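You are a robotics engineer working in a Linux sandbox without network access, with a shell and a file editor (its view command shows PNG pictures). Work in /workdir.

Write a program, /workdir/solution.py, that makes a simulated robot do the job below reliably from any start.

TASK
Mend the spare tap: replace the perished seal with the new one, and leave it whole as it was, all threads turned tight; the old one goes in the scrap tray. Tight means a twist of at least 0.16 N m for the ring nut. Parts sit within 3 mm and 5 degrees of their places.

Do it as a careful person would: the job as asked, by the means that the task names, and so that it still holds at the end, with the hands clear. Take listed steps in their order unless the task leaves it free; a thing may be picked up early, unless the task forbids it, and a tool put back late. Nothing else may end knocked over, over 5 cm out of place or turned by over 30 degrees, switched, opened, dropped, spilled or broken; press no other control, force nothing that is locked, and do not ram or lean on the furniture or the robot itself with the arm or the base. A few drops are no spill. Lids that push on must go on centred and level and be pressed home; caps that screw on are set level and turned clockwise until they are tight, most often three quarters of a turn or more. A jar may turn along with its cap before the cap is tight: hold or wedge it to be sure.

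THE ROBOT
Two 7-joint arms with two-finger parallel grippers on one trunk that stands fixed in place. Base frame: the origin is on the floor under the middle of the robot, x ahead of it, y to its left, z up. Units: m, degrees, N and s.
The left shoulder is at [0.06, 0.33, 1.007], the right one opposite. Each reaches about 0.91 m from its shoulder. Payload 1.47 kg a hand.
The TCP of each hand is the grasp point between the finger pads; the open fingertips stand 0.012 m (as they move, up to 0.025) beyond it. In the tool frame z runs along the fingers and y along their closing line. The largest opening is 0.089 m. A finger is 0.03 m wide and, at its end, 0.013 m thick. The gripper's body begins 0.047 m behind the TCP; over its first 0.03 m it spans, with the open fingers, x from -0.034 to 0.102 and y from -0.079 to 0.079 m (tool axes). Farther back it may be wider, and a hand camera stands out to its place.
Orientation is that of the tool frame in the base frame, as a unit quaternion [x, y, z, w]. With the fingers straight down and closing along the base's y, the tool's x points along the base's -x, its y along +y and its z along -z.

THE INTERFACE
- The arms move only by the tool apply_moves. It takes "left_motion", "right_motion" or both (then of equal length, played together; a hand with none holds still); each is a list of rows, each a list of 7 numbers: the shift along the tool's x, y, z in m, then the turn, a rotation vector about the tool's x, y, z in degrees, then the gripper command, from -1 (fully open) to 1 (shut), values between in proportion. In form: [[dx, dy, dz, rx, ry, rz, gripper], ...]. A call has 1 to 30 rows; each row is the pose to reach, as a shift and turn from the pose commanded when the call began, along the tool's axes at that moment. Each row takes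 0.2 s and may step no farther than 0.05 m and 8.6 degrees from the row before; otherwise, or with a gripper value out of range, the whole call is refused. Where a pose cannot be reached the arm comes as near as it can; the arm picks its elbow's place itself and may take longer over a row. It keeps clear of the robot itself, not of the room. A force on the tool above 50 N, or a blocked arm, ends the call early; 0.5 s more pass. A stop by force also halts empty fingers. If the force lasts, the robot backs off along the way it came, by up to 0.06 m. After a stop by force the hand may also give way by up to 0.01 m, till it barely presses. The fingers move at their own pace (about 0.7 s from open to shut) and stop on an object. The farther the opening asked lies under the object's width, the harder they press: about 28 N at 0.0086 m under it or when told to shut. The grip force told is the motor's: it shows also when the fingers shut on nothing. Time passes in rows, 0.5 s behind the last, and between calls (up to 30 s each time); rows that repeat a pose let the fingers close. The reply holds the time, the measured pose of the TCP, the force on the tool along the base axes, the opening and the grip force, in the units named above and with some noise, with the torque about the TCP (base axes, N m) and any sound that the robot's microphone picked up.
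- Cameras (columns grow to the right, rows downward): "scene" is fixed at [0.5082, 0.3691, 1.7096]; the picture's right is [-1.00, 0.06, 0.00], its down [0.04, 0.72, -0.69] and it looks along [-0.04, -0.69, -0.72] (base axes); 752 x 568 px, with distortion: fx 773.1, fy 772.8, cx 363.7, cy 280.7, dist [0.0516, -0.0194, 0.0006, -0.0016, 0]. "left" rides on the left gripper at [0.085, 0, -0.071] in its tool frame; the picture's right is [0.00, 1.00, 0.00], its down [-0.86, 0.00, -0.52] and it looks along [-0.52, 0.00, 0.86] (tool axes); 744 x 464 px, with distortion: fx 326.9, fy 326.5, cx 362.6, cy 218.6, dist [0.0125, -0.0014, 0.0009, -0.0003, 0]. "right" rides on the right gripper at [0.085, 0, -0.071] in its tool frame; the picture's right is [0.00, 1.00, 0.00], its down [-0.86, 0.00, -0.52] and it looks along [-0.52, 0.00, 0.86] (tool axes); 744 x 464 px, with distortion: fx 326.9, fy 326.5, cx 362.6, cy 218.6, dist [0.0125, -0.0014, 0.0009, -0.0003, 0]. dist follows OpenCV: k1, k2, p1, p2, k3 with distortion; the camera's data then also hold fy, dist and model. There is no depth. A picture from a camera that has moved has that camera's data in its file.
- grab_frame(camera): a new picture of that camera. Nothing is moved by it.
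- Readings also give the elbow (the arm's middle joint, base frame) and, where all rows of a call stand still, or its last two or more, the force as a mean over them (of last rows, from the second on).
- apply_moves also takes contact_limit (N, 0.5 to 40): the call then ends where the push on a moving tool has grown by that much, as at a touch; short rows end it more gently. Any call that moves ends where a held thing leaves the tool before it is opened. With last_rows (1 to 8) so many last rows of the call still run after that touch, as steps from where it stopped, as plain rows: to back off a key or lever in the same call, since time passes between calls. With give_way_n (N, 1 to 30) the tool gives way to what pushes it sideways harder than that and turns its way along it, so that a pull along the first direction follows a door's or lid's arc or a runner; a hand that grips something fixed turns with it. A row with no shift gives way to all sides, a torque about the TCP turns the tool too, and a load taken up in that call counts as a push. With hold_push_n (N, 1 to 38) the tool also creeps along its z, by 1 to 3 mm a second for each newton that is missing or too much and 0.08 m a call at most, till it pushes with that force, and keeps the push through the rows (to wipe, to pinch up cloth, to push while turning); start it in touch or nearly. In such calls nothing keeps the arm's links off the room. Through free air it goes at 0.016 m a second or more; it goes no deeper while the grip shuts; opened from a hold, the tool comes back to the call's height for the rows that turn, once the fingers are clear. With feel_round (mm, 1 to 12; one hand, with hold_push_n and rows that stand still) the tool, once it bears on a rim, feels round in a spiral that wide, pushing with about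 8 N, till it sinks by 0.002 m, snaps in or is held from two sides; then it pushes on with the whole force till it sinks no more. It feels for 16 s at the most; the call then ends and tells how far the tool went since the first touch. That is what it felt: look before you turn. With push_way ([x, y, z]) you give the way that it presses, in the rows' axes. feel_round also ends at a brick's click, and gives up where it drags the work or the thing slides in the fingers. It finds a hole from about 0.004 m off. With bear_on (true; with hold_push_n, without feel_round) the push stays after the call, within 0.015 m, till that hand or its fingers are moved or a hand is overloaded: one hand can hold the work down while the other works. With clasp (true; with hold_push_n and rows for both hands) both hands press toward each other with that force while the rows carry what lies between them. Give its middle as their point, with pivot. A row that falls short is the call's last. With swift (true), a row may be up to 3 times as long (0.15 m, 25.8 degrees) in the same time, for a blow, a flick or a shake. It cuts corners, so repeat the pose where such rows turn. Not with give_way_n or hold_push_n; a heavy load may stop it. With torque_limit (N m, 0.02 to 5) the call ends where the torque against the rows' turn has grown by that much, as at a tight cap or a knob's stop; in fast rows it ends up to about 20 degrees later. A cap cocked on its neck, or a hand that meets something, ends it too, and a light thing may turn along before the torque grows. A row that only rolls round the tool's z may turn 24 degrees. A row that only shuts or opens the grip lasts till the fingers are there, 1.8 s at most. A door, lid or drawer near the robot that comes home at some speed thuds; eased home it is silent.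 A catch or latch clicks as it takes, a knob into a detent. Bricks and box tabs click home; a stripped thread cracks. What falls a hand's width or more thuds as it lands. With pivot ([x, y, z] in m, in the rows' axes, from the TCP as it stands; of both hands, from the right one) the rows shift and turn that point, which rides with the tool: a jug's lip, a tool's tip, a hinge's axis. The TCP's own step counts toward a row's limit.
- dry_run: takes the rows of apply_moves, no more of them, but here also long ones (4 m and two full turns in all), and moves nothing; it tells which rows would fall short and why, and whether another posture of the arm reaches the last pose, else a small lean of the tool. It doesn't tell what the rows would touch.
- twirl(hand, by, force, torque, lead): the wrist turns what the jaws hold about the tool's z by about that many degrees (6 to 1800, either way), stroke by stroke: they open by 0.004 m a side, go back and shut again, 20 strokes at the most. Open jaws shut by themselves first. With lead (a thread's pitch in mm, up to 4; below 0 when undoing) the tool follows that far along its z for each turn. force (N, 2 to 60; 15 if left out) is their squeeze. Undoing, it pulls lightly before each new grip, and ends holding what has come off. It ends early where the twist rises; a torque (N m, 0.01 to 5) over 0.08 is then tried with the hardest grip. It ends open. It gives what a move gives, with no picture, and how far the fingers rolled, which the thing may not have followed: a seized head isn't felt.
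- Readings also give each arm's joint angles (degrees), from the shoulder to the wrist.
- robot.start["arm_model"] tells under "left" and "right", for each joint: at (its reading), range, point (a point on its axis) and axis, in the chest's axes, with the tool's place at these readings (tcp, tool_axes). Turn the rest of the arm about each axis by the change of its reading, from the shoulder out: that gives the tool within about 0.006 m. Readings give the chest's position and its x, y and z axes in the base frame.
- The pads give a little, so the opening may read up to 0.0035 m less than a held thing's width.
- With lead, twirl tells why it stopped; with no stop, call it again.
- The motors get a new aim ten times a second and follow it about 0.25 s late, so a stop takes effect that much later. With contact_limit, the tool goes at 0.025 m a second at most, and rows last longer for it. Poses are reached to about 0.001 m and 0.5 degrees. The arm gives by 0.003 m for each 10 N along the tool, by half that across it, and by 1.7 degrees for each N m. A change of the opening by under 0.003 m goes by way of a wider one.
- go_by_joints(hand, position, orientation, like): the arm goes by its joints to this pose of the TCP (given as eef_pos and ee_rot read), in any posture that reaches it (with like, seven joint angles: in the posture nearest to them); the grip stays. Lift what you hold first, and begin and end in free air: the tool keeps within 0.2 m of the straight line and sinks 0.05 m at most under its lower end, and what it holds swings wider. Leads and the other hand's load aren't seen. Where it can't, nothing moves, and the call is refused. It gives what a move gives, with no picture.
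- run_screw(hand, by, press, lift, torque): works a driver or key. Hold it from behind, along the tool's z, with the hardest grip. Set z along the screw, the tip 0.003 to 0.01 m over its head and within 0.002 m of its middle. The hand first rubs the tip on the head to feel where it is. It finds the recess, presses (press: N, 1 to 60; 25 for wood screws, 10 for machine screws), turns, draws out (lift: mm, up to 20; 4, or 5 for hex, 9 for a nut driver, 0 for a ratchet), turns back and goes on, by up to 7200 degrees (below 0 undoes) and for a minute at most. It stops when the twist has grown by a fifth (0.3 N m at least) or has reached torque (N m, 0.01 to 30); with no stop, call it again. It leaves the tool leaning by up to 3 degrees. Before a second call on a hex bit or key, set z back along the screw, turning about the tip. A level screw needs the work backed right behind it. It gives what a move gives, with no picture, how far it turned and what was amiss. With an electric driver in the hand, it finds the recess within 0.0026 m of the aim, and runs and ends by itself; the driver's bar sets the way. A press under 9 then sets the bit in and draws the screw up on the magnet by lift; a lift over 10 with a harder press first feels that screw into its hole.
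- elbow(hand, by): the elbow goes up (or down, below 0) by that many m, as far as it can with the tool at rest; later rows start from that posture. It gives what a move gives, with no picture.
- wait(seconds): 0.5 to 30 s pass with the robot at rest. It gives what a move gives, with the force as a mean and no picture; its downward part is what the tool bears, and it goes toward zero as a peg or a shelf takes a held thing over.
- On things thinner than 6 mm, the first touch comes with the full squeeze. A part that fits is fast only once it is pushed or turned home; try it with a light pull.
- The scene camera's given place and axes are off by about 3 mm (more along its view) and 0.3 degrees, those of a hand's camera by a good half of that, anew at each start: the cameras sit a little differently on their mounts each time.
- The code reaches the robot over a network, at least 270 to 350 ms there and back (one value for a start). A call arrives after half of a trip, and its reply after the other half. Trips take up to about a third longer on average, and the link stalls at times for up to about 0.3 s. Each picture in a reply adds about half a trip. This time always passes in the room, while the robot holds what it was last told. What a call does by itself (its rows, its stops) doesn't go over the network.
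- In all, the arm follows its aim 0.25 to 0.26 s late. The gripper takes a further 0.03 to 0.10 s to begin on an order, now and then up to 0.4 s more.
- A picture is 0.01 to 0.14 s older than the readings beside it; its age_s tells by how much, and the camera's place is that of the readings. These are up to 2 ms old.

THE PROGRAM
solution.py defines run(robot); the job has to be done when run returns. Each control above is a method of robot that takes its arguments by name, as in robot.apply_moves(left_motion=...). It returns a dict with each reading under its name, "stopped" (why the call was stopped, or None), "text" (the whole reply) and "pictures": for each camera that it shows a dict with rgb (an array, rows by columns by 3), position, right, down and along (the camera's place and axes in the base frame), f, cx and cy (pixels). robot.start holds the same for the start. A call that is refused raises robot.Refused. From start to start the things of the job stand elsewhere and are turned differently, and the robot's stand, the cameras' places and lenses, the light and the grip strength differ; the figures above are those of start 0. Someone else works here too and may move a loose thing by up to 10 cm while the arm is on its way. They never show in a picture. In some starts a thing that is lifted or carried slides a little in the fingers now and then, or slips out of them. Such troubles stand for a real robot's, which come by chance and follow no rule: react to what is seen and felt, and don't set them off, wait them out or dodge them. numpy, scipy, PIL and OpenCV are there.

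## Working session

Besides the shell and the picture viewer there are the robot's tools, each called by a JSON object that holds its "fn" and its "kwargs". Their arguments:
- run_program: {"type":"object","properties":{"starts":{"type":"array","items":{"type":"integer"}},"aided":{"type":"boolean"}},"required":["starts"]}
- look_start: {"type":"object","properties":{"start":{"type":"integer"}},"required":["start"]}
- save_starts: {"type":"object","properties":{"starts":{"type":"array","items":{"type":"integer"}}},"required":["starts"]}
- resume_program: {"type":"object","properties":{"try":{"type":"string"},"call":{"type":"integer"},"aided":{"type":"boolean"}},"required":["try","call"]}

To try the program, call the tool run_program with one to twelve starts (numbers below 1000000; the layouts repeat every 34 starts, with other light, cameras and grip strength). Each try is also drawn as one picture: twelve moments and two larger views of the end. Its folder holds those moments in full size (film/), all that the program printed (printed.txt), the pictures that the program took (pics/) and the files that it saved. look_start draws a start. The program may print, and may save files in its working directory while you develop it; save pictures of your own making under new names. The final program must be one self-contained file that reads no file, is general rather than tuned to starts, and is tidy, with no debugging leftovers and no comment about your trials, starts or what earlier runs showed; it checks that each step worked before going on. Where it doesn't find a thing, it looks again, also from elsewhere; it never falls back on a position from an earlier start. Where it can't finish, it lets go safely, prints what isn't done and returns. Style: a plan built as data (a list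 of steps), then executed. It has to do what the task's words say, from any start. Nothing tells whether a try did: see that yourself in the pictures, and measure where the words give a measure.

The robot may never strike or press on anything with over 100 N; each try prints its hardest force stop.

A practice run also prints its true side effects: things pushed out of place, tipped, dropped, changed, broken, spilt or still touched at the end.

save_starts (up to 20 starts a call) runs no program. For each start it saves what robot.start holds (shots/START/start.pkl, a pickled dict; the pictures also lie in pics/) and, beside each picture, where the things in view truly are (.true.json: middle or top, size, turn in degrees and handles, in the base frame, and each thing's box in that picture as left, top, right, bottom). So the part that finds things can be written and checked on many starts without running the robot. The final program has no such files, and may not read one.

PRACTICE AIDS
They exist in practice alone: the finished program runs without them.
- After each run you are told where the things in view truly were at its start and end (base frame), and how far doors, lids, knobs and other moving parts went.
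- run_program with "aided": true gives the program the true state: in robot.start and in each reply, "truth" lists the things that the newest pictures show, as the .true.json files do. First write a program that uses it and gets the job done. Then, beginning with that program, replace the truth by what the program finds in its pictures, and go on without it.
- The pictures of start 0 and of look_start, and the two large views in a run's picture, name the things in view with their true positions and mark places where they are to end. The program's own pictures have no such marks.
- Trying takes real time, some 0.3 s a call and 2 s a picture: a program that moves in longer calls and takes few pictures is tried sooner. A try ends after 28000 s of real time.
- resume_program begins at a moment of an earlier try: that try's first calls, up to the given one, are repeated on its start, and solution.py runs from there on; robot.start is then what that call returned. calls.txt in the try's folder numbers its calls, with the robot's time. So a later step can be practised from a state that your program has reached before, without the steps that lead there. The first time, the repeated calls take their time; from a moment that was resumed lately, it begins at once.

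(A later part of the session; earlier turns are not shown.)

```bash
cd /workdir; cat src/c_parts.py src/d_arm.py
```

```text
# ---------------------------------------------------------------- the tap and its parts

@dataclass(eq=False)
class Thing:
    """Something on the worktop. Its frame lies at the bottom of its bore, with x along its lever or tube."""

    name: str
    shape: Shape
    bulk: list              # upright columns (x, y, radius, top) that enclose it
    width: float = 0.0      # where the fingers hold it
    bite: float = 0.0       # height of the fingertips over its underside
    seat: float = 0.0       # height of its place on the tap over the worktop
    round: bool = True
    rests: list = field(default_factory=lambda: [np.eye(4)])    # the ways it can lie, the upright one first
    snaps: bool = False     # whether it is a push fit
    close_up: Shape = None  # a finer shape, if more shows of it in the fingers
    pose: np.ndarray = None
    yaw: float = 0.0        # its heading on the tap

    @property
    def middle(self):
        return apply(self.pose, self.shape.middle)

    @property
    def tipped(self):
        return tilt_of(self.pose) > 40

    def columns(self, where):
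        """Upright columns (x, y, radius, top) in the base frame that enclose the thing at that pose."""
        if tilt_of(where) > 40:
            return np.insert(apply(where, self.shape.spots[:120]) + UP * 0.002, 2, 0.005, 1)
        bulk = np.array(self.bulk)
        tops = apply(where, bulk[:, [0, 1, 3]])
        return np.c_[tops[:, :2], bulk[:, 2], tops[:, 2] + bulk[:, 2] * np.sin(np.radians(tilt_of(where)))]


POST_TOP, SPINDLE_TOP = 0.133, 0.167
THREAD_PITCH, THREAD_LENGTH, TIGHT = 0.0015, 0.009, 0.16
TUBE_RISE, TUBE_GRIP = 17, np.array([0.055, 0, 0.030])
TRAY_HALF, TRAY_FLOOR, TRAY_RIM = (0.06, 0.045), 0.004, 0.022


def ring(colour, inner, outer, height):
    return colour, lathe((inner, 0.5), (outer, 0.5), (outer, height), (inner, height))


def tap_body():
    shape = Shape(("red", lathe((0, 3), (53.5, 3), (53.5, 13), (45, 22), (33.5, 25), (33.5, 36), (0, 36))),
                  ("chrome", lathe((0, 36), (24, 36), (24, 60), (0, 60))),
                  ("brass", lathe((0, 60), (15.5, 60), (15.5, 112), (17, 112), (17, 133), (0, 133))),
                  ("blue", lathe((0, 133), (14.5, 133), (14.5, 143.5), (0, 143.5))),
                  ("white", block((-4.4, -4.4, 143.5), (4.4, 4.4, 168))))
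    bulk = [(0, 0, 0.056, 0.03), (0, 0, 0.033, 0.04), (0, 0, 0.024, 0.06), (0, 0, 0.017, 0.143), (0, 0, 0.007, SPINDLE_TOP),
            (-0.06, 0, 0.007, 0.025), *((-0.074, y, 0.007, 0.025) for y in (0, -0.014, -0.028, -0.042))]
    return Thing("tap", shape, bulk, round=False)


def scrap_tray():
    angles = np.add.outer([0, 90, 180, 270], [0, 30, 60, 90]).ravel()
    corners = np.repeat([[1, 1, 0], [-1, 1, 0], [-1, -1, 0], [1, -1, 0]], 4, 0) * [0.0485, 0.0335, 0]
    outer, inner = corners + heading(angles) * 0.0115, corners + heading(angles) * 0.0085
    rows = [outer / 100, outer, outer + UP * TRAY_RIM, inner + UP * TRAY_RIM, inner + UP * 0.006, inner / 100 + UP * 0.004]
    rim = np.linspace(outer, np.roll(outer, 1, 0), 17).reshape(-1, 3)
    bulk = [(x, y, 0.004, TRAY_RIM) for x, y, _ in rim[np.unique(np.rint(rim / 0.005), axis=0, return_index=True)[1]]]
    return Thing("scrap tray", Shape(("yellow", np.array(rows))), bulk, round=False)


def grounded(shape, axes):
    """The pose that has a shape, so turned, touch a level floor under its middle."""
    return pose(np.r_[-(axes @ shape.middle)[:2], -(shape.faces @ axes[2]).min()], axes)


def lying(shape, *downs):
    """Poses of a shape on the floor, with each of these directions of it pointing down."""
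    return [grounded(shape, Rotation.align_vectors(-UP, down)[0].as_matrix()) for down in downs]


def plain_ring(name, colour, bite, seat, inner=18, outer=24, height=8):
    shape = Shape(ring(colour, inner, outer, height))
    return Thing(name, shape, [(0, 0, outer / 1000, height / 1000)], outer / 500, bite, seat,
                 rests=[np.eye(4), *lying(shape, (0, 1, 0))])


def handle_shape(slope, lever):
    dot = lathe((0, 25), (2.3, 25), (2.3, 26), (0, 26), sides=12)
    return Shape(("chrome", lathe((0, 0), (19, 0), (18.3, 21.5), (9, 24.3), (0, 25.3))),
                 ("chrome", apply(nudge([0.012, 0, 0, 0, -slope, 0]), lever)),
                 ("blue", dot + [0, 0.004, 0]), ("red", dot - [0, 0.004, 0]))


def make_parts():
    handle = handle_shape(7.7, block((0, -8, 17.5), (77, 8, 22.5)))
    shroud = Shape((["white"] + ["chrome"] * 3 + ["white"] * 3,
                    lathe((25.5, 0), (28, 0), (28, 25), (22, 31), (8.5, 31), (8.5, 26), (25.5, 22))))
    spout = Shape(ring("chrome", 18, 24.5, 42), ("chrome", pipe(10.5, (22, 0, 20.5), (63, 0, 23.5))),
                  ("chrome", pipe(10.5, (59, 0, 22.7), (140.5, 0, 55.3), round_end=True)),
                  ("chrome", pipe(11, (140.5, 0, 15), (140.5, 0, 47))))
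    lever = [(x, 0, 0.012, 0.033) for x in (0.025, 0.042, 0.059, 0.076)]
    tube = [(x, 0, 0.012, 0.026 + 0.3 * x) for x in np.arange(0.035, 0.145, 0.015)]
    parts = [
        Thing("handle", handle, [(0, 0, 0.019, 0.03), *lever], 0.038, 0.003, 0.153, False,
              lying(handle, (0, 0, -1), (0.13, 1, 0), (0.13, -1, 0), (-0.08, 0, 1), (0.36, 0, -1)), snaps=True,
              close_up=handle_shape(8.6, block((0, -8.3, 17.2), (77, 8.3, 22.2), chamfer=1.45))),
        Thing("shroud", shroud, [(0, 0, 0.028, 0.031)], 0.056, 0.005, 0.120,
              rests=lying(shroud, (0, 0, -1), (0, 0, 1), (0, 1, 0)), snaps=True),
        plain_ring("ring nut", "brass", 0.003, 0.1185, 18.2, 23, 14),
        plain_ring("slip ring", "white", 0.0015, 0.110),
        Thing("spout", spout, [(0, 0, 0.0245, 0.042), *tube], 0.021, 0.0, 0.068, False,
              lying(spout, (0.12, 0, -1), (0.1, 1, 0), (0.1, -1, 0), (-0.145, 0, 1))),
        plain_ring("old seal", "brown", 0.0012, 0.060),
        plain_ring("new seal", "blue", 0.0015, 0.060),
    ]
    return {part.name: part for part in parts}


def grips(part):
    """Ways to hold an upright part: (cost, tool pose in the part's frame)."""
    if part.name == "spout":
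        tube = turn([0, -TUBE_RISE, 0])[:, 0]
        for roll in 0, -12, 12, -24, 24:
            yield abs(roll) * 2e-4, pose(TUBE_GRIP, turn(tube * roll)) @ tool(UP * 0.014, 180)
        return
    ways = product(range(0, 360, 15), (0, 15, 30, 55)) if part.round else product((0, -20, 20), (0, -20, 20))
    for yaw, lean in ways:
        # The fingers' lowest corner goes where the pads cover most of the part's flank.
        side = np.copysign(0.015, lean)
        corner = -0.004 / np.tan(np.radians(2 * lean)) if lean else -side
        at_corner = tool(heading(yaw) * corner + UP * part.bite, yaw, lean)
        cost = abs(lean) * 2e-4 + (0 if part.round else abs(yaw) * 3e-5)
        yield cost, at_corner @ pose([side, 0, -fingertip(part.width)])


def pinches(part):
    """Ways to take hold of a part that has fallen over: (width, tool pose in the part's frame)."""
    if part.name == "handle":
        lever = turn([0, -8.6, 0]) @ turn([90, 0, 0])
        places = [(0.005, [x, 0, 0.018 + 0.15 * x], lever) for x in (0.042, 0.062)]
        places += [(part.width, UP * z, turn(UP * spin)) for z in (0.006, 0.012) for spin in range(0, 180, 20)]
    elif part.name == "spout":
        places = [(0.022, [0.06, 0, 0.024], turn([0, -13, 0]) @ turn([spin, 0, 0])) for spin in range(0, 180, 10)]
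    else:
        places = [(part.width, part.shape.middle * [0, 0, 0.8], turn(UP * spin)) for spin in range(0, 180, 10)]
    for (width, centre, axes), flip, pitch in product(places, (0, 180), range(0, 360, 12)):
        grip = pose(centre, axes @ turn([0, pitch, 0]) @ turn(UP * flip)) @ pose(UP * (0.008 - fingertip(width)))
        x, y, z = apply(np.linalg.inv(grip), part.shape.spots).T
        beside = (abs(x) < 0.018) & (abs(y) > width / 2 + 0.003) & (z < fingertip(width) + 0.003)
        if not beside.any() and z.min() > -0.04:
            yield width, grip


# ---------------------------------------------------------------- the arm

WIDEST = 0.089
UPPER_ARM, FOREARM, FOREARM_CRANK = 0.298, 0.351, 12.7


def fingertip(opening):
    """How far the fingertips stand beyond the TCP; they swing on links of 55 mm."""
    return np.sqrt(0.055 ** 2 - (opening / 2 - 0.009) ** 2) - 0.030


@lru_cache
def hand_points(opening):
    """Points that fill the hand, in the tool frame."""
    gap = opening / 2
    halves = [
        ((-0.015, 0.015), (gap, gap + 0.013), (-0.015, fingertip(opening))),
        ((-0.018, 0.018), (gap, gap + 0.032), (-0.047, -0.018)),
        ((-0.034, 0.034), (0, 0.06 + 0.2 * opening), (-0.13, -0.047)),
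        ((0.073, 0.112), (0, 0.022), (-0.10, -0.06)),
        ((-0.065, 0.08), (0, 0.03), (-0.13, -0.087)),
        ((-0.05, 0.05), (0, 0.05), (-0.22, -0.13)),
    ]
    points = []
    for box in halves:
        spacing = 0.008 if box[2][1] > 0 else 0.014 if box[2][1] > -0.08 else 0.03
        ticks = [np.linspace(low, high, int(np.ceil((high - low) / spacing)) + 1) for low, high in box]
        points += [point for point in product(*ticks) if any(v in ends for v, ends in zip(point, box))]
    return np.r_[points, np.multiply(points, [1, -1, 1])]


@lru_cache(4)
def finger_shape(opening):
    gap, tip = opening * 500, fingertip(opening) * 1000
    halves = [block((-15, gap, -18), (15, gap + 13, tip)), block((-17, gap, -55), (17, gap + 30, -18))]
    return Shape(*(("black", rows) for half in halves for rows in (half, half * [-1, -1, 1])))


class Arm:
    """One arm. It keeps track of the commanded pose, from which all rows count."""

    ROLL_LIMIT = 168

    def __init__(self, robot, side):
        self.robot, self.side, self.reply = robot, side, robot.start
        self.model = {name: np.array(value) for name, value in robot.start["arm_model"][side].items()}
        self.chest = pose(robot.start["chest position"], np.transpose(robot.start["chest axes"]))
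        self.shoulder = apply(self.chest, self.model["point"][1])
        self.hand_sign = 1 if side == "right" else -1
        self.aim = self.measured
        self.command = -1.0
        self.camera = np.linalg.inv(self.measured) @ View(robot.start["pictures"][side]).given
        self.mount = np.eye(4)
        self.snapped = False        # whether a push fit was last heard to take rather than to let go

    def reading(self, name):
        return np.array(self.reply[f"{self.side}_{name}"])

    @property
    def measured(self):
        return pose(self.reading("eef_pos"), Rotation.from_quat(self.reading("ee_rot")).as_matrix())

    @property
    def opening(self):
        return float(self.reading("opening"))

    @property
    def force(self):
        return self.reading("mean force" if f"{self.side}_mean force" in self.reply else "force")

    @property
    def wrist_roll(self):
        """The last joint's angle, clockwise from above."""
        return self.hand_sign * self.reading("joint angles")[6]

    def azimuth(self, position):
        return bearing(position - self.shoulder)

    def outward(self, target):
        """The level direction across the plane of the arm, away from the other arm."""
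        return heading(self.azimuth(target[:3, 3]) - 90 * self.hand_sign)

    def twist(self, target):
        """The hand's yaw against the plane of the arm, which the last joint has to supply."""
        return wrap(swing_and_yaw(target)[1] - self.azimuth(target[:3, 3]))

    def wrist(self, target):
        """The wrist's centre: behind the hand and set off towards the shoulder."""
        along = target[:3, 2]
        behind = target[:3, 3] - 0.247 * along
        aside = self.shoulder - behind - along * (along @ (self.shoulder - behind))
        return behind + 0.076 * aside / np.linalg.norm(aside)

    def stretch(self, target):
        """How far the wrist has to be from the shoulder."""
        return np.linalg.norm(self.wrist(target) - self.shoulder)

    def bend(self, target):
        """How far the wrist is from straight, where the elbow would swing about, and the roll that this takes up."""
        wrist = self.wrist(target) - self.shoulder
        span, ahead = np.linalg.norm(wrist), heading(bearing(wrist))
        at_wrist = np.arccos(min(1, (span ** 2 + FOREARM ** 2 - UPPER_ARM ** 2) / (2 * span * FOREARM)))
        slope = np.arcsin(wrist[2] / span) - at_wrist - np.radians(FOREARM_CRANK)
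        down, left = np.array([ahead * np.sin(slope) - UP * np.cos(slope), [-ahead[1], ahead[0], 0]]) @ target[:3, 2]
        return np.degrees([down + 0.5 * abs(left), 0.85 * np.arctan2(left, down)])

    def reaches(self, target):
        wrist = self.wrist(target) - self.shoulder
        if np.linalg.norm(wrist) > 0.64 or np.hypot(*wrist[:2]) < 0.17:
            return False
        twist, (bend, roll) = self.twist(target), self.bend(target)
        return bend > 0 and max(abs(twist), abs(twist + roll)) < self.ROLL_LIMIT

    def drawn_in(self, target):
        """The pose moved towards the shoulder until the arm is long enough for it."""
        for _ in range(40):
            if self.stretch(target) > 0.64:
                target = pose(heading(self.azimuth(target[:3, 3])) * -0.005) @ target
        return target

    def look(self):
        """A picture from the hand's camera, placed by the arm's own readings so that eye and hand agree."""
        self.reply = {**self.reply, **self.robot.grab_frame(camera=self.side)}
        view = View(self.reply["pictures"][self.side])
        view.hand, view.opening = self.measured, self.opening
        view.given = view.hand @ self.camera
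        view.pose = view.given @ self.mount
        return view

    def send(self, rows, **options):
        """Plays rows; tells whether a limit given in the options ended them."""
        motion = [[float(value) for value in (*row, self.command)] for row in rows]
        self.reply = self.robot.apply_moves(**{f"{self.side}_motion": motion}, **options)
        stopped, last = self.reply["stopped"], np.array(rows[-1])
        for sound in re.findall(r"\b(snap|pop)\b", self.reply["text"]):
            self.snapped = sound == "snap"
        if stopped and "contact_limit" in options and "row's line" in stopped:
            reached = six_of(np.linalg.inv(self.aim) @ self.measured)
            last *= reached[:3] @ last[:3] / (last[:3] @ last[:3])
            self.aim = self.aim @ nudge(last)
            return True
        self.aim = self.aim @ nudge(last)
        error = six_of(np.linalg.inv(self.aim) @ self.measured)
        astray = np.linalg.norm(error[:3]) > 0.012 or np.linalg.norm(error[3:]) > 5
        if stopped or astray or "hold_push_n" in options:
            self.aim = self.measured
        elif len(rows) > 2 and np.allclose(rows[-1], rows[-3]) and np.linalg.norm(self.force) < 3:
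            self.aim = self.aim @ nudge(0.4 * error)
        if stopped and ("feel_round" in options or "torque_limit" in options and "torque grew" in stopped):
            return True
        if stopped or (astray and not options):
            raise Setback(stopped or "the arm fell short")
        return False

    def between(self, start, end, pace):
        """Poses from start to end, turning the way that the last joint allows."""
        (swing, yaw), (last_swing, _) = swing_and_yaw(start), swing_and_yaw(end)
        way = end[:3, 3] - start[:3, 3]
        by = self.twist(end) - self.twist(start) + self.azimuth(end[:3, 3]) - self.azimuth(start[:3, 3])
        count = int(max(np.linalg.norm(way) / pace, (abs(by) + np.linalg.norm(last_swing - swing)) / 8)) + 1
        return [pose(start[:3, 3] + t * way, turn(swing + t * (last_swing - swing))) @ tool(0, yaw + t * by)
                for t in np.arange(1, count + 1) / count]

    def path(self, targets, pace):
        return [each for start, end in zip([self.aim, *targets], targets) for each in self.between(start, end, pace)]

    def play(self, poses, rest, **options):
        poses = poses + poses[-1:] * rest
        while poses:
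            rows = [six_of(np.linalg.inv(self.aim) @ each) for each in poses[:30]]
            rows = list(takewhile(lambda row: np.linalg.norm(row[3:]) < 165, rows))
            if self.send(rows, **options):
                return True
            poses = poses[len(rows):]
        return False

    def move(self, *targets, pace=0.03, rest=2, **options):
        return self.play(self.path(targets, pace), rest, **options)

    def feel(self, target, limit, pace=0.004):
        """Moves gently; tells whether something stopped the hand."""
        return self.move(target, pace=pace, contact_limit=limit)

    def stops_short(self, target, limit, slack):
        """Goes down gently; tells whether the hand is stopped twice running, more than slack over the target."""
        return all(self.feel(target, limit) and (self.aim - target)[2, 3] > slack for _ in range(2))

    def slide(self, target, limit):
        """Moves gently and goes on after a graze; tells whether the hand jammed."""
        for _ in range(8):
            before = self.measured
            if not self.feel(target, limit, 0.003):
                return False
            if np.linalg.norm((self.measured - before)[:3, 3]) < 0.0012:
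                break
        return True

    def feel_round(self, push):
        """Feels round in a spiral for the way in, and pushes on downwards."""
        self.send([np.zeros(6)] * 2, hold_push_n=push, feel_round=4, push_way=(-self.aim[2, :3]).tolist())

    def roll(self, degrees, advance=0.0, pace=23, **options):
        """Turns clockwise about the tool's axis while advancing along it."""
        count = int(abs(degrees) / pace) + 1
        shares = [*np.arange(1, count + 1) / count, 1, 1]
        return self.send([np.array([0, 0, advance, 0, 0, degrees]) * share for share in shares], **options)

    def ask_opening(self, opening):
        self.command = float(np.clip(1 - 2 * opening / WIDEST, -1, 1))

    def set_opening(self, opening):
        self.ask_opening(opening)
        self.send([np.zeros(6)])

    def change_posture(self, target, like):
        orientation = Rotation.from_matrix(target[:3, :3]).as_quat()
        self.reply = self.robot.go_by_joints(hand=self.side, position=target[:3, 3].tolist(),
                                             orientation=orientation.tolist(), like=[float(q) for q in like])
        self.aim = self.measured
        if self.reply["stopped"]:
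            raise Setback(self.reply["stopped"])

    def linkage(self, joints):
        """The tool's pose, its Jacobian and a point of each joint at these readings."""
        model, link, points, axes = self.model, self.chest, [], []
        for point, axis, change in zip(model["point"], model["axis"], joints - model["at"]):
            points.append(apply(link, point))
            axes.append(link[:3, :3] @ axis)
            swing = turn(axis * change)
            link = link @ pose(point - swing @ point, swing)
        hand = link @ pose(model["tcp"], model["tool_axes"].T)
        return hand, np.c_[np.cross(axes, hand[:3, 3] - points), axes].T, np.array(points)

    def follow(self, joints, target, rounds=3):
        """The joints that reach the target with the least movement, as the arm's own control finds them."""
        for _ in range(rounds):
            hand, jacobian, _ = self.linkage(joints)
            error = np.r_[target[:3, 3] - hand[:3, 3], cv2.Rodrigues(target[:3, :3] @ hand[:3, :3].T)[0].ravel()]
            change = np.degrees(jacobian.T @ np.linalg.solve(jacobian @ jacobian.T + 1e-5 * np.eye(6), error))
            joints = joints + change / max(1, abs(change).max() / 15)
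        return joints

    def strays(self, joints):
        """By how much a posture misses having the elbow up and no farther out than the shoulder, and the roll in range."""
        elbow, wrist = self.linkage(joints)[2][[3, 5]] - self.shoulder
        out, aside = -self.hand_sign * elbow[1], abs(elbow @ heading(bearing(wrist) + 90))
        return np.maximum([3 * (out - 0.025), aside - 0.09, (abs(joints[6]) - 172) / 200], 0).sum()

    def swivels(self, joints):
        """Runs of postures that swing the elbow ever farther round, either way, with the tool at rest."""
        for sense in 1, -1:
            steps = [joints]
            for _ in range(7):
                jacobian = self.linkage(steps[-1])[1]
                way = np.array([(-1) ** k * np.linalg.det(np.delete(jacobian, k, 1)) for k in range(7)])
                steps = [*steps, self.follow(steps[-1] + sense * 15 * way / abs(way).max(), self.aim)]
                yield steps

    def tuck(self, path):
        """Swings the elbow to where it will stray least along a path; tells for how many of its poses that will do."""
        def forecast(joints):
            return np.array([self.strays(each) for each in accumulate(path, self.follow, initial=joints)])

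        def cost(steps):
            ahead = np.average(forecast(steps[-1]), weights=0.9 ** np.arange(len(path) + 1))
            return ahead + 5e-4 * len(steps) + max(map(self.strays, steps))

        here, now = self.aim, self.reading("joint angles")
        if forecast(now).max() > 0.005:
            with suppress(self.robot.Refused):
                for joints in min([now], *self.swivels(now), key=cost)[1:]:
                    self.change_posture(here, joints)
        ahead = forecast(self.reading("joint angles"))
        return max(4, sum(np.maximum.accumulate(ahead[1:]) < ahead[0] + 0.02))

    def glide(self, *targets, pace, rest=2):
        """Moves through free air, minding the elbow on the way and for a descent at the end."""
        path = self.path(targets, pace)
        while path:
            count = self.tuck([*path, raised(path[-1], -0.07)])
            self.play(path[:count], rest)
            path = path[count:]

    def unfold(self, target):
        """Goes to a pose with the elbow up and the last joint mid-range."""
        half = self.hand_sign * self.azimuth(target[:3, 3]) / 2
        self.change_posture(target, self.follow(np.array([half, -15, half, 80, 0, 90, 0]), target, 20))
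```

```bash
cd /workdir; cat src/e_bench.py src/f_scout.py
```

```text
# ---------------------------------------------------------------- the bench

class Bench:
    """What is known of the things on the worktop, and how pictures put that right."""

    def __init__(self):
        self.parts, self.tap, self.tray = make_parts(), tap_body(), scrap_tray()
        self.worktop = None

    @property
    def axis(self):
        """The point of the worktop under the tap's post."""
        return self.tap.pose[:3, 3]

    def things(self, *but):
        every = self.tap, self.tray, *self.parts.values()
        return [thing for thing in every if thing not in but and thing.pose is not None]

    def columns(self, *but):
        return np.concatenate([thing.columns(thing.pose) for thing in self.things(*but)])

    def seat(self, part):
        return upright(self.axis + UP * part.seat, part.yaw)

    def height(self, part):
        return part.pose[2, 3] - self.axis[2]

    def lowest(self, thing, where):
        return apply(where, thing.shape.faces)[..., 2].min() - self.axis[2]

    def off_axis(self, thing):
        return np.inf if thing.pose is None else np.hypot(*(thing.pose[:3, 3] - self.axis)[:2])

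    def on_post(self, part):
        return self.off_axis(part) < 0.025 and self.height(part) > 0.05

    def seated(self, part):
        """Whether the part lies level at its place; the nut may still be up on its thread."""
        slack = 0.0035 + THREAD_LENGTH * (part.name == "ring nut")
        return self.on_post(part) and tilt_of(part.pose) < 6 and self.height(part) < part.seat + slack

    def over_tray(self, point):
        offset = apply(np.linalg.inv(self.tray.pose), point)
        return (abs(offset[:2]) < np.subtract(TRAY_HALF, 0.02)).all()

    def in_tray(self, part):
        return self.over_tray(part.middle) and part.middle[2] < self.axis[2] + 0.015

    def screens(self, view, thing):
        """Everything else that may hide a thing in a view, as (shape, pose)."""
        return [(each.shape, each.pose) for each in self.things(thing)] + [(finger_shape(view.opening), view.hand)]

    def settle(self, views, thing, where, spread, axes=np.eye(3), shape=None):
        """Fits a thing near a pose; spread is the doubt in mm and degrees."""
        spread = np.multiply(spread, [0.001] * 3 + [1] * 3)
        return fit(views, shape or thing.shape, where, spread, lambda view: self.screens(view, thing), axes)

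    def accept(self, thing, sightings, least=0.6):
        """Believes the best sighting if it is convincing."""
        note_sighting(thing, max(sightings, key=lambda sighting: sighting.merit, default=None))
        convincing = [sighting for sighting in sightings if sighting.merit > least and sighting.edges > 0.55 * least]
        if convincing:
            thing.pose = max(convincing, key=lambda sighting: sighting.merit).pose
        return bool(convincing)

    # ------------------------------------------------------------ on the worktop

    def on_worktop(self, views, thing, where):
        """A sighting near a pose on the worktop; the thing may also lean on something."""
        in_tray = self.tray in self.things(thing) and self.over_tray(apply(where, thing.shape.middle))
        gap = self.lowest(thing, where) - TRAY_FLOOR * in_tray
        if gap < 0.005:
            where = raised(where, np.clip(gap, 0, 0.0005) - gap)
        turns = 0 if thing.round and abs(where[2, 2]) > 0.9 else 3
        flat = self.settle(views, thing, where, [2.5, 2.5, 0.4, 0, 0, turns])
        if flat.edges > 0.5 or flat.merit < 0.35:
            return flat
        leaning = self.settle(views, thing, raised(flat.pose, 0.003), [3, 3, 3, 8, 8, turns])
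        return leaning if leaning.edges > flat.edges + 0.12 and self.possible(thing, leaning.pose) else flat

    def margin(self, points):
        """How far points lie inside the worktop, as far as that is known."""
        return np.inf if self.worktop is None else self.worktop.read(self.worktop.margin, points)

    def possible(self, thing, where):
        """Whether a thing can lie there: neither in the air, nor in the worktop, nor beyond its edge."""
        return self.margin(apply(where, thing.shape.middle)) > -0.03 and -0.003 < self.lowest(thing, where) < 0.04

    def search(self, views, thing, starts, reach, step, count):
        """Whether the pictures show the thing within reach of one of these poses, leaving out all that is known."""
        def known(view):
            faces = np.concatenate([apply(where, shape.faces) for shape, where in self.screens(view, thing)])
            return faces[faces[..., 2].max(1) > self.axis[2] + 0.007]

        blanked = [view.without(known(view), thing.shape.colours) for view in views]
        likely = candidates(blanked, thing.shape, starts, reach, step)
        likely = (where for where in likely if self.possible(thing, where))
        sightings = [self.on_worktop(views, thing, where) for where in islice(likely, count)]
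        # The worktop's bright border looks much like a bright part, so a match there has to be a sharp one.
        return self.accept(thing, [each for each in sightings
                                   if each.edges > 0.52 or self.margin(apply(each.pose, thing.shape.middle)) > 0.015])

    def seek(self, views, thing, centre, reach):
        """Whether the pictures show the thing, lying in any way, round that point of the worktop."""
        views = [view for view in views if view.shows(centre)]
        starts = [upright(centre, yaw) @ rest for rest in thing.rests
                  for yaw in ([0] if thing.round and abs(rest[2, 2]) > 0.9 else range(0, 360, 6))]
        return bool(views) and self.search(views, thing, starts, reach, 0.005, 8)

    def confirm(self, views, thing):
        """Whether the pictures show the thing where it is thought to be."""
        if self.on_post(thing):
            return self.accept(thing, [self.settle(views, thing, thing.pose, [0.7, 0.7, 1, 0, 0, 3 * (not thing.round)])])
        return thing.pose is not None and self.search(views, thing, [thing.pose], 0.008, 0.002, 1)

    # ------------------------------------------------------------ on the post

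    def along_post(self, views, part):
        """Whether the pictures show the part on the post, at its place or caught higher up."""
        yaw, turns = (0, 0) if part.round else (bearing(part.pose[:3, 0]), 3)
        home = self.settle(views, part, upright(self.axis + UP * part.seat, yaw), [0.7, 0.7, 1, 0, 0, turns])
        starts = [upright(self.axis + UP * height, yaw) @ pose(axes=turn(heading(way) * tilt))
                  for height in np.arange(part.seat + 0.003, SPINDLE_TOP + 0.004, 0.004)
                  for tilt, way in ((0, 0), *product([15], range(0, 360, 60)))]
        caught = [self.settle(views, part, where, [1.5, 1.5, 2, 5, 5, turns])
                  for where in islice(candidates(views, part.shape, starts, 0.005), 4)]
        caught = [each for each in caught if each.merit > home.merit + 0.12 and each.pose[2, 3] > home.pose[2, 3] + 0.003]
        return self.accept(part, [home, *caught])

    def sight_heading(self, views, part):
        """Whether the pictures show which way the seated spout or handle points."""
        starts = [self.seat(part) @ upright(0, yaw) for yaw in range(0, 360, 5)]
        where = next(candidates(views, part.shape, starts, 0))
        return self.accept(part, [self.settle(views, part, where, [0.7, 0.7, 0.7, 0, 0, 2])], least=0.5)

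    def sight_post(self, view, held):
        """Moves the tap, with what is on it, to where this picture shows the top of its post."""
        top = UP * POST_TOP
        sighting = self.settle([view], self.tap, self.tap.pose, [1, 1, 0, 0.3, 0.3, 0])
        shift = (apply(sighting.pose, top) - apply(self.tap.pose, top)) * [1, 1, 0]
        note_post(self, shift, sighting)
        if sighting.edges > 0.25 and np.linalg.norm(shift) < 0.004:
            for thing in self.tap, *filter(self.on_post, self.things(self.tap, held)):
                thing.pose = pose(shift) @ thing.pose

    def in_fingers(self, view, part, gripped):
        """Whether the picture shows the held part, which may have slid or tipped from where it was gripped."""
        def settle(*spread):
            return self.settle([view], part, gripped, spread, view.hand[:3, :3], part.close_up)

        turns = 2 * (not part.round)
        steady = settle(1.5, 0.7, 1, 0, 0, turns)
        sizes = [2.5] if steady.edges > 0.5 else [2.5, 5, 8]
        slid = [settle(size, 0.7, size, size / 2, 2 * size, turns * size / 2) for size in sizes]
        slid = [each for each in slid if each.edges > steady.edges + 0.03
                and np.linalg.norm(six_of(np.linalg.inv(steady.pose) @ each.pose) * ([1200] * 3 + [1] * 3)) > 4.2]
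        return self.accept(part, [steady, *slid], least=0.53)

    def take_stock(self, views, stand):
        """Finds the tap with the parts on it and the things beside it, and maps the worktop."""
        parts = self.parts
        self.tap.pose = upright(stand)
        for name, spread in ("tap", 5), ("shroud", 1.5):
            thing = parts.get(name, self.tap)
            sighting = self.settle(views, thing, self.seat(thing), [spread, spread, 0, 0, 0, 0])
            self.tap.pose = raised(sighting.pose, -thing.seat)
        for part in parts.values():
            if part.round and part.name != "new seal":
                part.pose = self.seat(part)
        for part in parts["handle"], parts["spout"]:
            if not self.sight_heading(views, part):
                raise Setback(f"the tap's {part.name} is not to be seen")
            part.yaw = bearing(part.pose[:3, 0])
            part.pose = self.seat(part)
        self.tap.pose = upright(self.axis, parts["spout"].yaw)
        points = grid(self.axis + UP * 0.008, 0.4, 0.004)
        for thing in self.tray, parts["new seal"]:
            shades = np.sort([view.sample(view.tints[thing.shape.colours[0]], points) for view in views], 0)
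            peak = points.reshape(-1, 3)[blur(shades[-3], 5).argmax()]
            self.seek(views, thing, peak - UP * 0.008, 0.03)
        self.worktop = Worktop(views, self.axis)


# ---------------------------------------------------------------- finding room and finding things

@dataclass
class Option:
    """One way of doing something: the poses that the hand must take, and how its fingers stand."""

    cost: float
    hands: list
    width: float
    play: float = 0.014
    room: float = -np.inf


class Scout:
    """Moves the working arm about the bench without touching anything, and looks for things."""

    def __init__(self, robot):
        self.bench = Bench()
        self.arms = [Arm(robot, side) for side in ("left", "right")]
        self.held = self.hold = None    # the part in the fingers and its pose in the tool frame
        self.width = 0.056              # of the part that the fingers hold, held last or are about to hold
        self.stances = []               # where pictures have been taken from
        self.choice = np.eye(4)         # the hand's pose that was chosen last
        self.failures = []              # the poses so chosen when the step in hand went wrong

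    @property
    def wary(self):
        return bool(self.failures)

    def gaps(self, points, but=None):
        """How far each point is beside and above each column."""
        columns = self.bench.columns(but, self.held)
        return cdist(points[:, :2], columns[:, :2]) - columns[:, 2], points[:, None, 2] - columns[:, 3]

    def clearance(self, hand, opening, but):
        """The room round the hand; coming over ground that is merely unknown weighs less than meeting a thing."""
        points, worktop = apply(hand, hand_points(opening)), self.bench.worktop
        forearm = self.arm.wrist(hand) + self.arm.outward(hand) * 0.11
        unknown = worktop.read(worktop.headroom, np.r_[points, [forearm]]).min() - 0.01
        return min(np.maximum(*self.gaps(points, but)).min(), max(unknown, unknown / 5))

    def over(self, hand):
        """The pose straight over this one from which the hand and its load can travel."""
        points = hand_points(self.width)
        if self.held:
            points = np.r_[points, apply(self.hold, self.held.shape.spots)]
        points = apply(hand, points)
        beside, above = self.gaps(points)
        floor = self.bench.axis[2] + 0.078 - points[:, 2].min()
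        return raised(hand, max(floor, (0.009 - above[beside < 0.05]).max(initial=0)))

    def usable(self, hand):
        return self.arm.reaches(hand) and self.arm.reaches(self.over(hand))

    def strain(self, hand):
        """A small cost that keeps the arm away from its limits and the elbow in."""
        arm = self.arm
        sprawl = max(-hand[:3, 2] @ arm.outward(hand), 0)
        return (0.002 * (arm.twist(hand) / 180) ** 2 + 0.1 * max(arm.stretch(hand) - 0.53, 0)
                + 0.04 * sprawl ** 2 + 0.001 * max(25 - arm.bend(hand)[0], 0))

    def distrust(self, hand):
        """A cost for being like a pose that has led to a setback."""
        return sum(0.008 * np.exp(-(((hand - other) * [1, 1, 1, 12]) ** 2).sum()) for other in self.failures)

    def best(self, options, but, least=-np.inf):
        """The option that leaves the most room for the least cost; one without poses if none will do."""
        ample, top, chosen = 0.015, -np.inf, Option(0, [], self.width)
        for option in sorted(options, key=lambda option: option.cost):
            if ample - option.cost <= top:
                break
            if all(map(self.usable, option.hands)):
                option.room = min(ample, *(self.clearance(hand, option.width + option.play, but) for hand in option.hands))
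                worth = option.room + 3 * min(option.room, 0) - option.cost - self.distrust(option.hands[0])
                if worth > top and option.room > least:
                    top, chosen, self.choice = worth, option, option.hands[0]
        return chosen

    def travel(self, target):
        """Goes to a pose no higher than the things on the way make it necessary."""
        path = [self.arm.aim, *self.arm.between(self.arm.aim, target, 0.03)]
        level = np.array([each[2, 3] for each in path])
        needed = np.array([self.over(raised(each, self.bench.axis[2] - each[2, 3]))[2, 3] for each in path])
        needed[[0, -1]] = np.maximum(needed, level)[[0, -1]]
        heights = np.minimum(np.maximum.accumulate(needed), np.maximum.accumulate(needed[::-1])[::-1])
        way = [self.arm.drawn_in(raised(each, by)) for each, by in zip(path, heights - level)]
        if heights[0] > level[0] + 0.002:
            self.arm.move(way[0])
        self.arm.glide(*way[1:], target, pace=0.02 if self.held else 0.04)

    def look(self):
        view = self.arm.look()
        self.stances.append(view.pose[:3, 3])
        if self.held:
            self.held.pose = view.hand @ self.hold
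        return view

    def face(self, point, thing, leans=(0, 20, 40)):
        """Whether the camera could be brought to bear on that point, from a side not tried lately."""
        around = point + heading(np.arange(0, 360, 60)) * 0.045 + UP * 0.01
        ahead = np.array([0, -0.18, 1]) * (0.27 - 0.6 * (point - self.bench.axis)[2])
        options = []
        for yaw, lean in product(range(0, 360, 30), leans):
            hand = self.over(tool(point - apply(tool(0, yaw, lean) @ self.arm.camera, ahead), yaw, lean))
            eye = (hand @ self.arm.camera)[:3, 3]
            sights = np.linspace(around, eye, 25).reshape(-1, 3)
            blocked = (np.maximum(*self.gaps(sights, thing)).min(1) < 0).reshape(25, -1).any(0).mean()
            fresh = min([np.linalg.norm(eye - other) for other in self.stances[-5:]] + [0.12])
            options.append(Option(0.012 * blocked - 0.1 * fresh + 0.5 * self.strain(hand), [hand], self.width))
        hands = self.best(options, None, 0.005).hands
        if hands:
            self.travel(hands[0])
        return bool(hands)

    def look_twice(self, point, thing, **how):
        return [self.look() for _ in range(2) if self.face(point, thing, **how)]

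    def inspect(self, thing):
        """Whether a thing is where it is thought to be, or at least on the post if it was over that."""
        bench = self.bench
        if bench.confirm([self.look()], thing):
            return True
        if bench.off_axis(thing) > 0.06 or bench.height(thing) < 0.05:
            return False
        views = self.look_twice(bench.axis + UP * 0.12, thing, leans=(0, 55))
        return bool(views) and bench.along_post(views, thing)

    def hunt(self, thing):
        """Looks over ever farther patches of the worktop, from two sides each."""
        bench = self.bench
        last = bench.axis if thing.pose is None else np.r_[thing.middle[:2], bench.axis[2]]
        patches = sorted(grid(last, 0.4, 0.2).reshape(-1, 3), key=lambda patch: np.linalg.norm(patch - last))
        for patch in patches[:21]:
            if bench.margin(patch) > -0.08:
                if bench.seek(self.look_twice(patch, thing), thing, patch, 0.125):
                    return
        if not bench.seated(thing):
            raise Loss(f"the {thing.name} is nowhere to be seen")

    def locate(self, thing):
        if self.bench.seated(thing) and not self.wary:
            self.bench.sight_post(self.look(), None)
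        elif not self.inspect(thing):
            self.hunt(thing)

    def arrive(self, thing, choose):
        """Goes over the hand's pose chosen for a thing, and chooses anew if the thing turns out to be elsewhere."""
        for _ in range(4):
            hand, was = choose(), thing.pose
            self.travel(self.over(hand))
            self.locate(thing)
            if abs(apply(thing.pose, thing.shape.spots) - apply(was, thing.shape.spots)).max() < 0.008:
                hand = thing.pose @ np.linalg.inv(was) @ hand
                self.travel(self.over(hand))
                return hand
        raise Setback(f"the {thing.name} is hard to make out")
```

```bash
cd /workdir; cat src/g_handler.py
```

```text
# ---------------------------------------------------------------- handling the parts

class Handler(Scout):
    """Takes parts up and puts them down, by sight and by touch."""

    def __init__(self, robot):
        super().__init__(robot)
        self.first_hold = None      # the part's pose in the tool frame when it was gripped
        self.makeshift = False      # whether the grip is only good for standing the part up again
        self.berth = None           # the pose on the worktop that is kept for the spout

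    def hand_for(self, where):
        """The hand's pose that has the held part at that pose."""
        return where @ np.linalg.inv(self.hold)

    @staticmethod
    def landing(part, hold, width):
        """The most upright pose on a level floor in which the hand can leave a part, and the tilt that remains."""
        goal = hold[:3, :3] @ part.rests[0][2, :3]
        ups = np.r_[[goal], unit(grid(-UP, 2.0, 0.2).reshape(-1, 3))]
        if part.round:      # let go halfway between standing and lying, it would topple right over
            halfway = (ups @ goal > -0.05) & (ups @ goal < 0.77)
            ups[halfway] = unit(unit(ups - np.outer(ups @ goal, goal)) - 0.05 * goal)[halfway]
        room = (hand_points(width) @ ups.T).min(0) - (apply(hold, part.shape.spots) @ ups.T).min(0)
        tilts = np.degrees(np.arccos(np.clip(ups @ goal, -1, 1)))
        awkward = 10 * abs(ups[:, 1]) + 5 * ups[:, 2] + 1e3 * (ups[:, 2] > -0.45)
        index = np.argmin(tilts + awkward + 1e5 * np.maximum(-0.002 - room, 0))
        return lying(part.shape, -ups[index] @ hold[:3, :3])[0], tilts[index]

    def choose_grip(self, part):
        """The hand's pose for taking a part up; the fingers open for it with the next move."""
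        def options(cost, width, hands):
            if apply(hands[0], hand_points(width))[:, 2].min() > self.bench.axis[2]:
                for play, extra in (0.018, 0), (0.009, 0.006):
                    yield Option(cost + 0.2 * self.strain(hands[0]) + extra, hands, width, play)

        def proper():
            places = [part.pose] + ([] if part.round else [self.bench.seat(part)])
            for cost, grip in grips(part):
                yield from options(cost, part.width, [place @ grip for place in places])

        def makeshift():
            for width, grip in pinches(part):
                if (part.pose @ grip)[2, 2] < -0.5 and self.arm.reaches(part.pose @ grip):
                    yield from options(3e-4 * self.landing(part, np.linalg.inv(grip), width)[1], width, [part.pose @ grip])

        chosen, self.makeshift = self.best([] if part.tipped else proper(), part), False
        if chosen.room < -0.002 and not self.bench.seated(part):
            other = self.best(makeshift(), part)
            if other.room > chosen.room + 0.002:
                chosen, self.makeshift = other, True
        if not chosen.hands:
            raise Setback(f"the {part.name} is out of reach")
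        self.width = chosen.width
        self.arm.ask_opening(chosen.width + chosen.play)
        return chosen.hands[0]

    def choose_spot(self, part, hold, rest):
        """The hand's pose that leaves a part so held on bare worktop, well apart from everything else."""
        bench, spout = self.bench, self.bench.parts["spout"]
        kept_free = [] if part is spout else [spout.columns(bench.seat(spout)), spout.columns(self.berth)]
        inside_tray = [np.r_[bench.tray.middle[:2], min(TRAY_HALF), 0]]
        columns, bulk = np.concatenate([bench.columns(part), inside_tray, *kept_free]), np.array(part.bulk)

        def space(points):
            beside = cdist(points[:, :2], columns[:, :2]) - columns[:, 2]
            return np.minimum(beside.min(1), bench.margin(points) - 0.015)

        def options(indices):
            for index, yaw in product(indices, np.arange(0, 360, 30) + 13 * len(self.failures)):
                stand = upright(spots[index], yaw) @ rest
                hands = [stand @ grip]
                if not part.round and tilt_of(rest) < 40:
                    hands.append(upright(spots[index], bearing(stand[:3, 0])) @ part.rests[0] @ next_grip)
                if all(map(self.arm.reaches, hands)) and self.arm.stretch(raised(hands[0], 0.15)) < 0.635:
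                    room = (space(apply(stand, bulk[:, [0, 1, 3]])) - bulk[:, 2]).min()
                    if room > 0.012:
                        cost = costs[index] + 0.2 * max(roomy - room, 0) + 0.5 * self.strain(hands[0])
                        yield Option(cost, hands, part.width, 0.018)

        grip, next_grip = np.linalg.inv(hold), next(grips(part))[1]
        roomy = 0.055 if tilt_of(rest) < 40 else 0.11
        spots = grid(bench.axis, 0.36, 0.015).reshape(-1, 3)
        spots = spots[space(spots) > 0.025]
        far = np.linalg.norm((spots - self.arm.shoulder)[:, :2], axis=1) - 0.58
        exposed = (0.26 if part.snaps else 0.16) - bench.worktop.read(bench.worktop.brink, spots)
        costs = (0.05 * np.linalg.norm(spots - bench.axis, axis=1)
                 + 0.1 * np.maximum([far, exposed, 0.12 - bench.margin(spots)], 0).sum(0))
        likely = np.argsort(costs + 0.2 * np.maximum(roomy + 0.025 - space(spots), 0))
        for start in range(0, len(likely), 300):
            for hand in self.best(options(likely[start:start + 300]), part, 0.002).hands:
                return hand
        raise Setback(f"there is no room for the {part.name}")

    def keep_berth(self):
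        """Keeps a place free for the spout, which needs the most room and comes off late."""
        spout = self.bench.parts["spout"]
        hold = np.linalg.inv(next(grips(spout))[1])
        self.berth = self.choose_spot(spout, hold, spout.rests[0]) @ hold

    def choose_drop(self, part):
        """The hand's pose that leaves the held ring in the tray, dipped if the hand would meet the rim."""
        middle, options = self.bench.tray.pose[:3, 3] + UP * TRAY_FLOOR, []
        for yaw, dip in product(range(0, 360, 15), range(0, 50, 10)):
            across = self.hand_for(upright(0, yaw))[:3, 1]
            stand = pose(middle + UP * part.width / 2 * np.sin(np.radians(dip)), turn(-across * dip) @ turn(UP * yaw))
            options.append(Option(dip * 1e-4 + self.strain(self.hand_for(stand)), [self.hand_for(stand)], self.width))
        chosen = self.best(options, part)
        if not chosen.hands:
            raise Setback("the scrap tray is out of reach")
        return chosen.hands[0]

    # ------------------------------------------------------------ gripping and letting go

    @property
    def gripping(self):
        return max(self.width - 0.007, 0.001) < self.arm.opening < self.width + 0.004

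    def close_on(self, part, hand):
        """Shuts the fingers, which centre the part between them."""
        self.arm.set_opening(0)
        if not self.gripping:
            raise Setback(f"the fingers missed the {part.name}")
        self.held, self.hold = part, np.linalg.inv(self.arm.measured) @ part.pose
        self.hold[1, 3] = (np.linalg.inv(hand) @ part.pose)[1, 3]
        self.first_hold = self.hold

    def grip(self, part):
        hand = self.arrive(part, lambda: self.choose_grip(part))
        if self.arm.aim[2, 3] > hand[2, 3] + 0.06 and self.clearance(hand, self.width + 0.018, part) > 0:
            self.arm.move(raised(hand, 0.045), rest=0)
        if self.arm.stops_short(hand, 4, 0.003):
            raise Setback(f"something is in the way of the {part.name}")
        self.close_on(part, hand)

    def check_hold(self):
        self.held.pose = self.arm.measured @ self.hold
        if not self.gripping:
            raise Setback(f"the {self.held.name} slipped out of the fingers")

    def measure_hold(self):
        """Sees how the part lies in the fingers; gives the picture."""
        self.check_hold()
        view = self.look()
        if self.bench.in_fingers(view, self.held, view.hand @ self.first_hold):
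            self.hold = np.linalg.inv(view.hand) @ self.held.pose
        pads = UP * (fingertip(self.width) - 0.005)
        slide = self.hold @ np.linalg.inv(self.first_hold)
        self.makeshift |= np.linalg.norm(apply(slide, pads) - pads) > 0.007 or np.linalg.norm(six_of(slide)[3:]) > 20
        note_hold(self, view)
        return view

    def release(self):
        part, self.held = self.held, None
        part.pose = self.arm.measured @ self.hold
        self.arm.set_opening(self.width + 0.014)
        if self.makeshift:
            self.arm.move(self.arm.aim @ pose(UP * -0.035), pace=0.015)
        self.arm.move(self.over(self.arm.aim), pace=0.02)

    def set_down(self, hand):
        """Lowers the held part from over that pose of the hand until it touches, and lets go."""
        self.arm.move(raised(hand, 0.018), pace=0.02, rest=0)
        early = self.arm.stops_short(raised(hand, -0.008), 2.5, 0.0135)
        self.check_hold()
        if early and len(self.failures) < 3:
            raise Setback(f"the {self.held.name} touches down too early")
        self.release()

    def put_aside(self, part):
        rest, tilt = self.landing(part, self.hold, self.width)
        hand = self.choose_spot(part, self.hold, rest)
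        self.travel(self.over(hand))
        self.set_down(hand)
        if tilt > 10:
            self.hunt(part)
        else:
            self.locate(part)

    # ------------------------------------------------------------ along the post

    def held_fast(self, pull):
        """Whether the gripped part resists a pull."""
        return self.arm.feel(raised(self.arm.aim, 0.008), pull)

    def centre_by_touch(self):
        """Brings the held part's bore midway between the places where it touches the post."""
        for way in heading(swing_and_yaw(self.arm.aim)[1] + np.array([0, 90])):
            start, touches = self.arm.aim, []
            for side in 1, -1:
                self.arm.feel(pose(way * side * 0.006) @ start, 1.5, 0.001)
                touches.append((self.arm.measured - start)[:3, 3] @ way)
            note("   touches", np.multiply(touches, 1000))
            self.arm.move(pose(way * np.mean(touches)) @ start)

    def lift(self, part):
        if not self.bench.on_post(part):
            self.arm.move(self.over(self.arm.aim), pace=0.015)
            return
        for _ in range(3):
            if not self.arm.slide(self.over(self.arm.aim), 30 if part.snaps else 5):
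                return
            self.check_hold()
            self.arm.feel(raised(self.arm.aim, -0.003), 3, 0.001)
            self.centre_by_touch()
        raise Setback(f"the {part.name} catches on the post")

    def line_up(self, part, height):
        """Brings the held part over the post, by a picture that shows both; gives the hand's pose at that height."""
        def hand_at(yaw):
            return self.hand_for(upright(self.bench.axis + UP * height, yaw))

        yaws = range(0, 360, 15) if part.round else [part.yaw]
        chosen = self.best([Option(self.strain(hand_at(yaw)), [hand_at(yaw)], self.width) for yaw in yaws], part)
        if not chosen.hands:
            self.makeshift = True
            raise Setback(f"the {part.name} cannot be put on in this grip")
        yaw, top = bearing((chosen.hands[0] @ self.hold)[:3, 0]), self.over(chosen.hands[0])
        beside = [self.over(pose(heading(swing_and_yaw(top)[1] + side) * 0.055) @ top) for side in (90, -90)]
        self.travel(min(beside, key=self.arm.stretch))
        self.bench.sight_post(self.measure_hold(), part)
        if self.makeshift:
            raise Setback(f"the {part.name} has shifted in the fingers")
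        self.arm.move(self.over(hand_at(yaw)), pace=0.02)
        return hand_at(yaw)

    def thread_on(self, part, height):
        """Lowers the held part over the post to that height; where it catches, the hand feels for the way."""
        hand = self.line_up(part, height)
        note_aim(self, hand)
        for _ in range(4):
            self.arm.feel(raised(hand, -0.004), 3, 0.002)
            short = (self.arm.measured - hand)[2, 3]
            if short < 0.0032:
                break
            self.arm.feel_round(8 if part.snaps else 4)
            hand = raised(self.arm.aim, (hand - self.arm.aim)[2, 3])
            if (self.arm.aim - hand)[2, 3] > short - 0.0015:
                break
        note_aim(self, hand)
        self.check_hold()
        if self.bench.height(part) > height + 0.0032:
            raise Setback(f"the {part.name} catches on the post")

    def press_home(self, part):
        """Pushes, and harder if no snap is heard; the arm's give makes some 2 N of each millimetre."""
        for depth in 0.004, 0.009:
            start = self.arm.aim
            self.arm.move(raised(start, -depth), pace=0.002)
            self.arm.move(raised(start, -0.001), pace=0.002, rest=1)
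            if self.arm.snapped:
                return
        raise Setback(f"the {part.name} does not snap on")

    # ------------------------------------------------------------ the thread

    def rewind(self, nut, end, height):
        """Lets go of the nut, rolls the wrist to one end of its range and grips again with the fingertips so high."""
        self.held = None
        self.arm.set_opening(nut.width + 0.012)
        self.arm.roll(end * self.arm.ROLL_LIMIT - self.arm.wrist_roll)
        nut.pose = upright(self.bench.axis + UP * self.bench.height(nut))
        hand = tool(self.bench.axis + UP * (height + fingertip(nut.width)), swing_and_yaw(self.arm.aim)[1])
        self.arm.move(hand)
        self.close_on(nut, hand)

    def unscrew(self, nut):
        for stroke in range(12):
            if not self.held_fast(6):
                return
            self.rewind(nut, 1, self.bench.height(nut) + nut.bite)
            if stroke == 0:
                self.arm.roll(-20, pace=2)
            degrees = -self.arm.ROLL_LIMIT - self.arm.wrist_roll
            self.arm.roll(degrees, degrees / 360 * THREAD_PITCH)
            nut.pose = raised(nut.pose, -degrees / 360 * THREAD_PITCH)
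        raise Setback("the ring nut does not come free")

    def snug(self):
        """Turns on by small steps; tells whether the twist rises well beyond what tight means."""
        twists = []
        while len(twists) < 20 and self.arm.wrist_roll < self.arm.ROLL_LIMIT + 2:
            self.arm.roll(2)
            twists.append(self.arm.reading("torque")[2])
            if len(twists) > 1 and not 0.06 < np.mean(twists[-2:]) < 1.5 * TIGHT:
                return np.mean(twists[-2:]) > TIGHT
        return len(twists) > 10 and np.mean(twists[-6:]) > 1.2 * TIGHT

    def screw_on(self, nut):
        """One stroke, slow near the thread's end; tells whether the nut has come tight."""
        self.rewind(nut, -1, nut.seat + 0.0045)
        for _ in range(8):
            start = self.arm.wrist_roll
            if start > self.arm.ROLL_LIMIT - 25:
                break
            pace = 23 if self.bench.height(nut) > nut.seat + 0.0035 else 6.2
            degrees = min(self.arm.ROLL_LIMIT - start, 27.5 * pace)
            stopped = self.arm.roll(degrees, pace=pace, hold_push_n=3, torque_limit=0.1)
            nut.pose = raised(nut.pose, (start - self.arm.wrist_roll) / 360 * THREAD_PITCH)
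            if stopped and self.snug():
                return True
        return False
```

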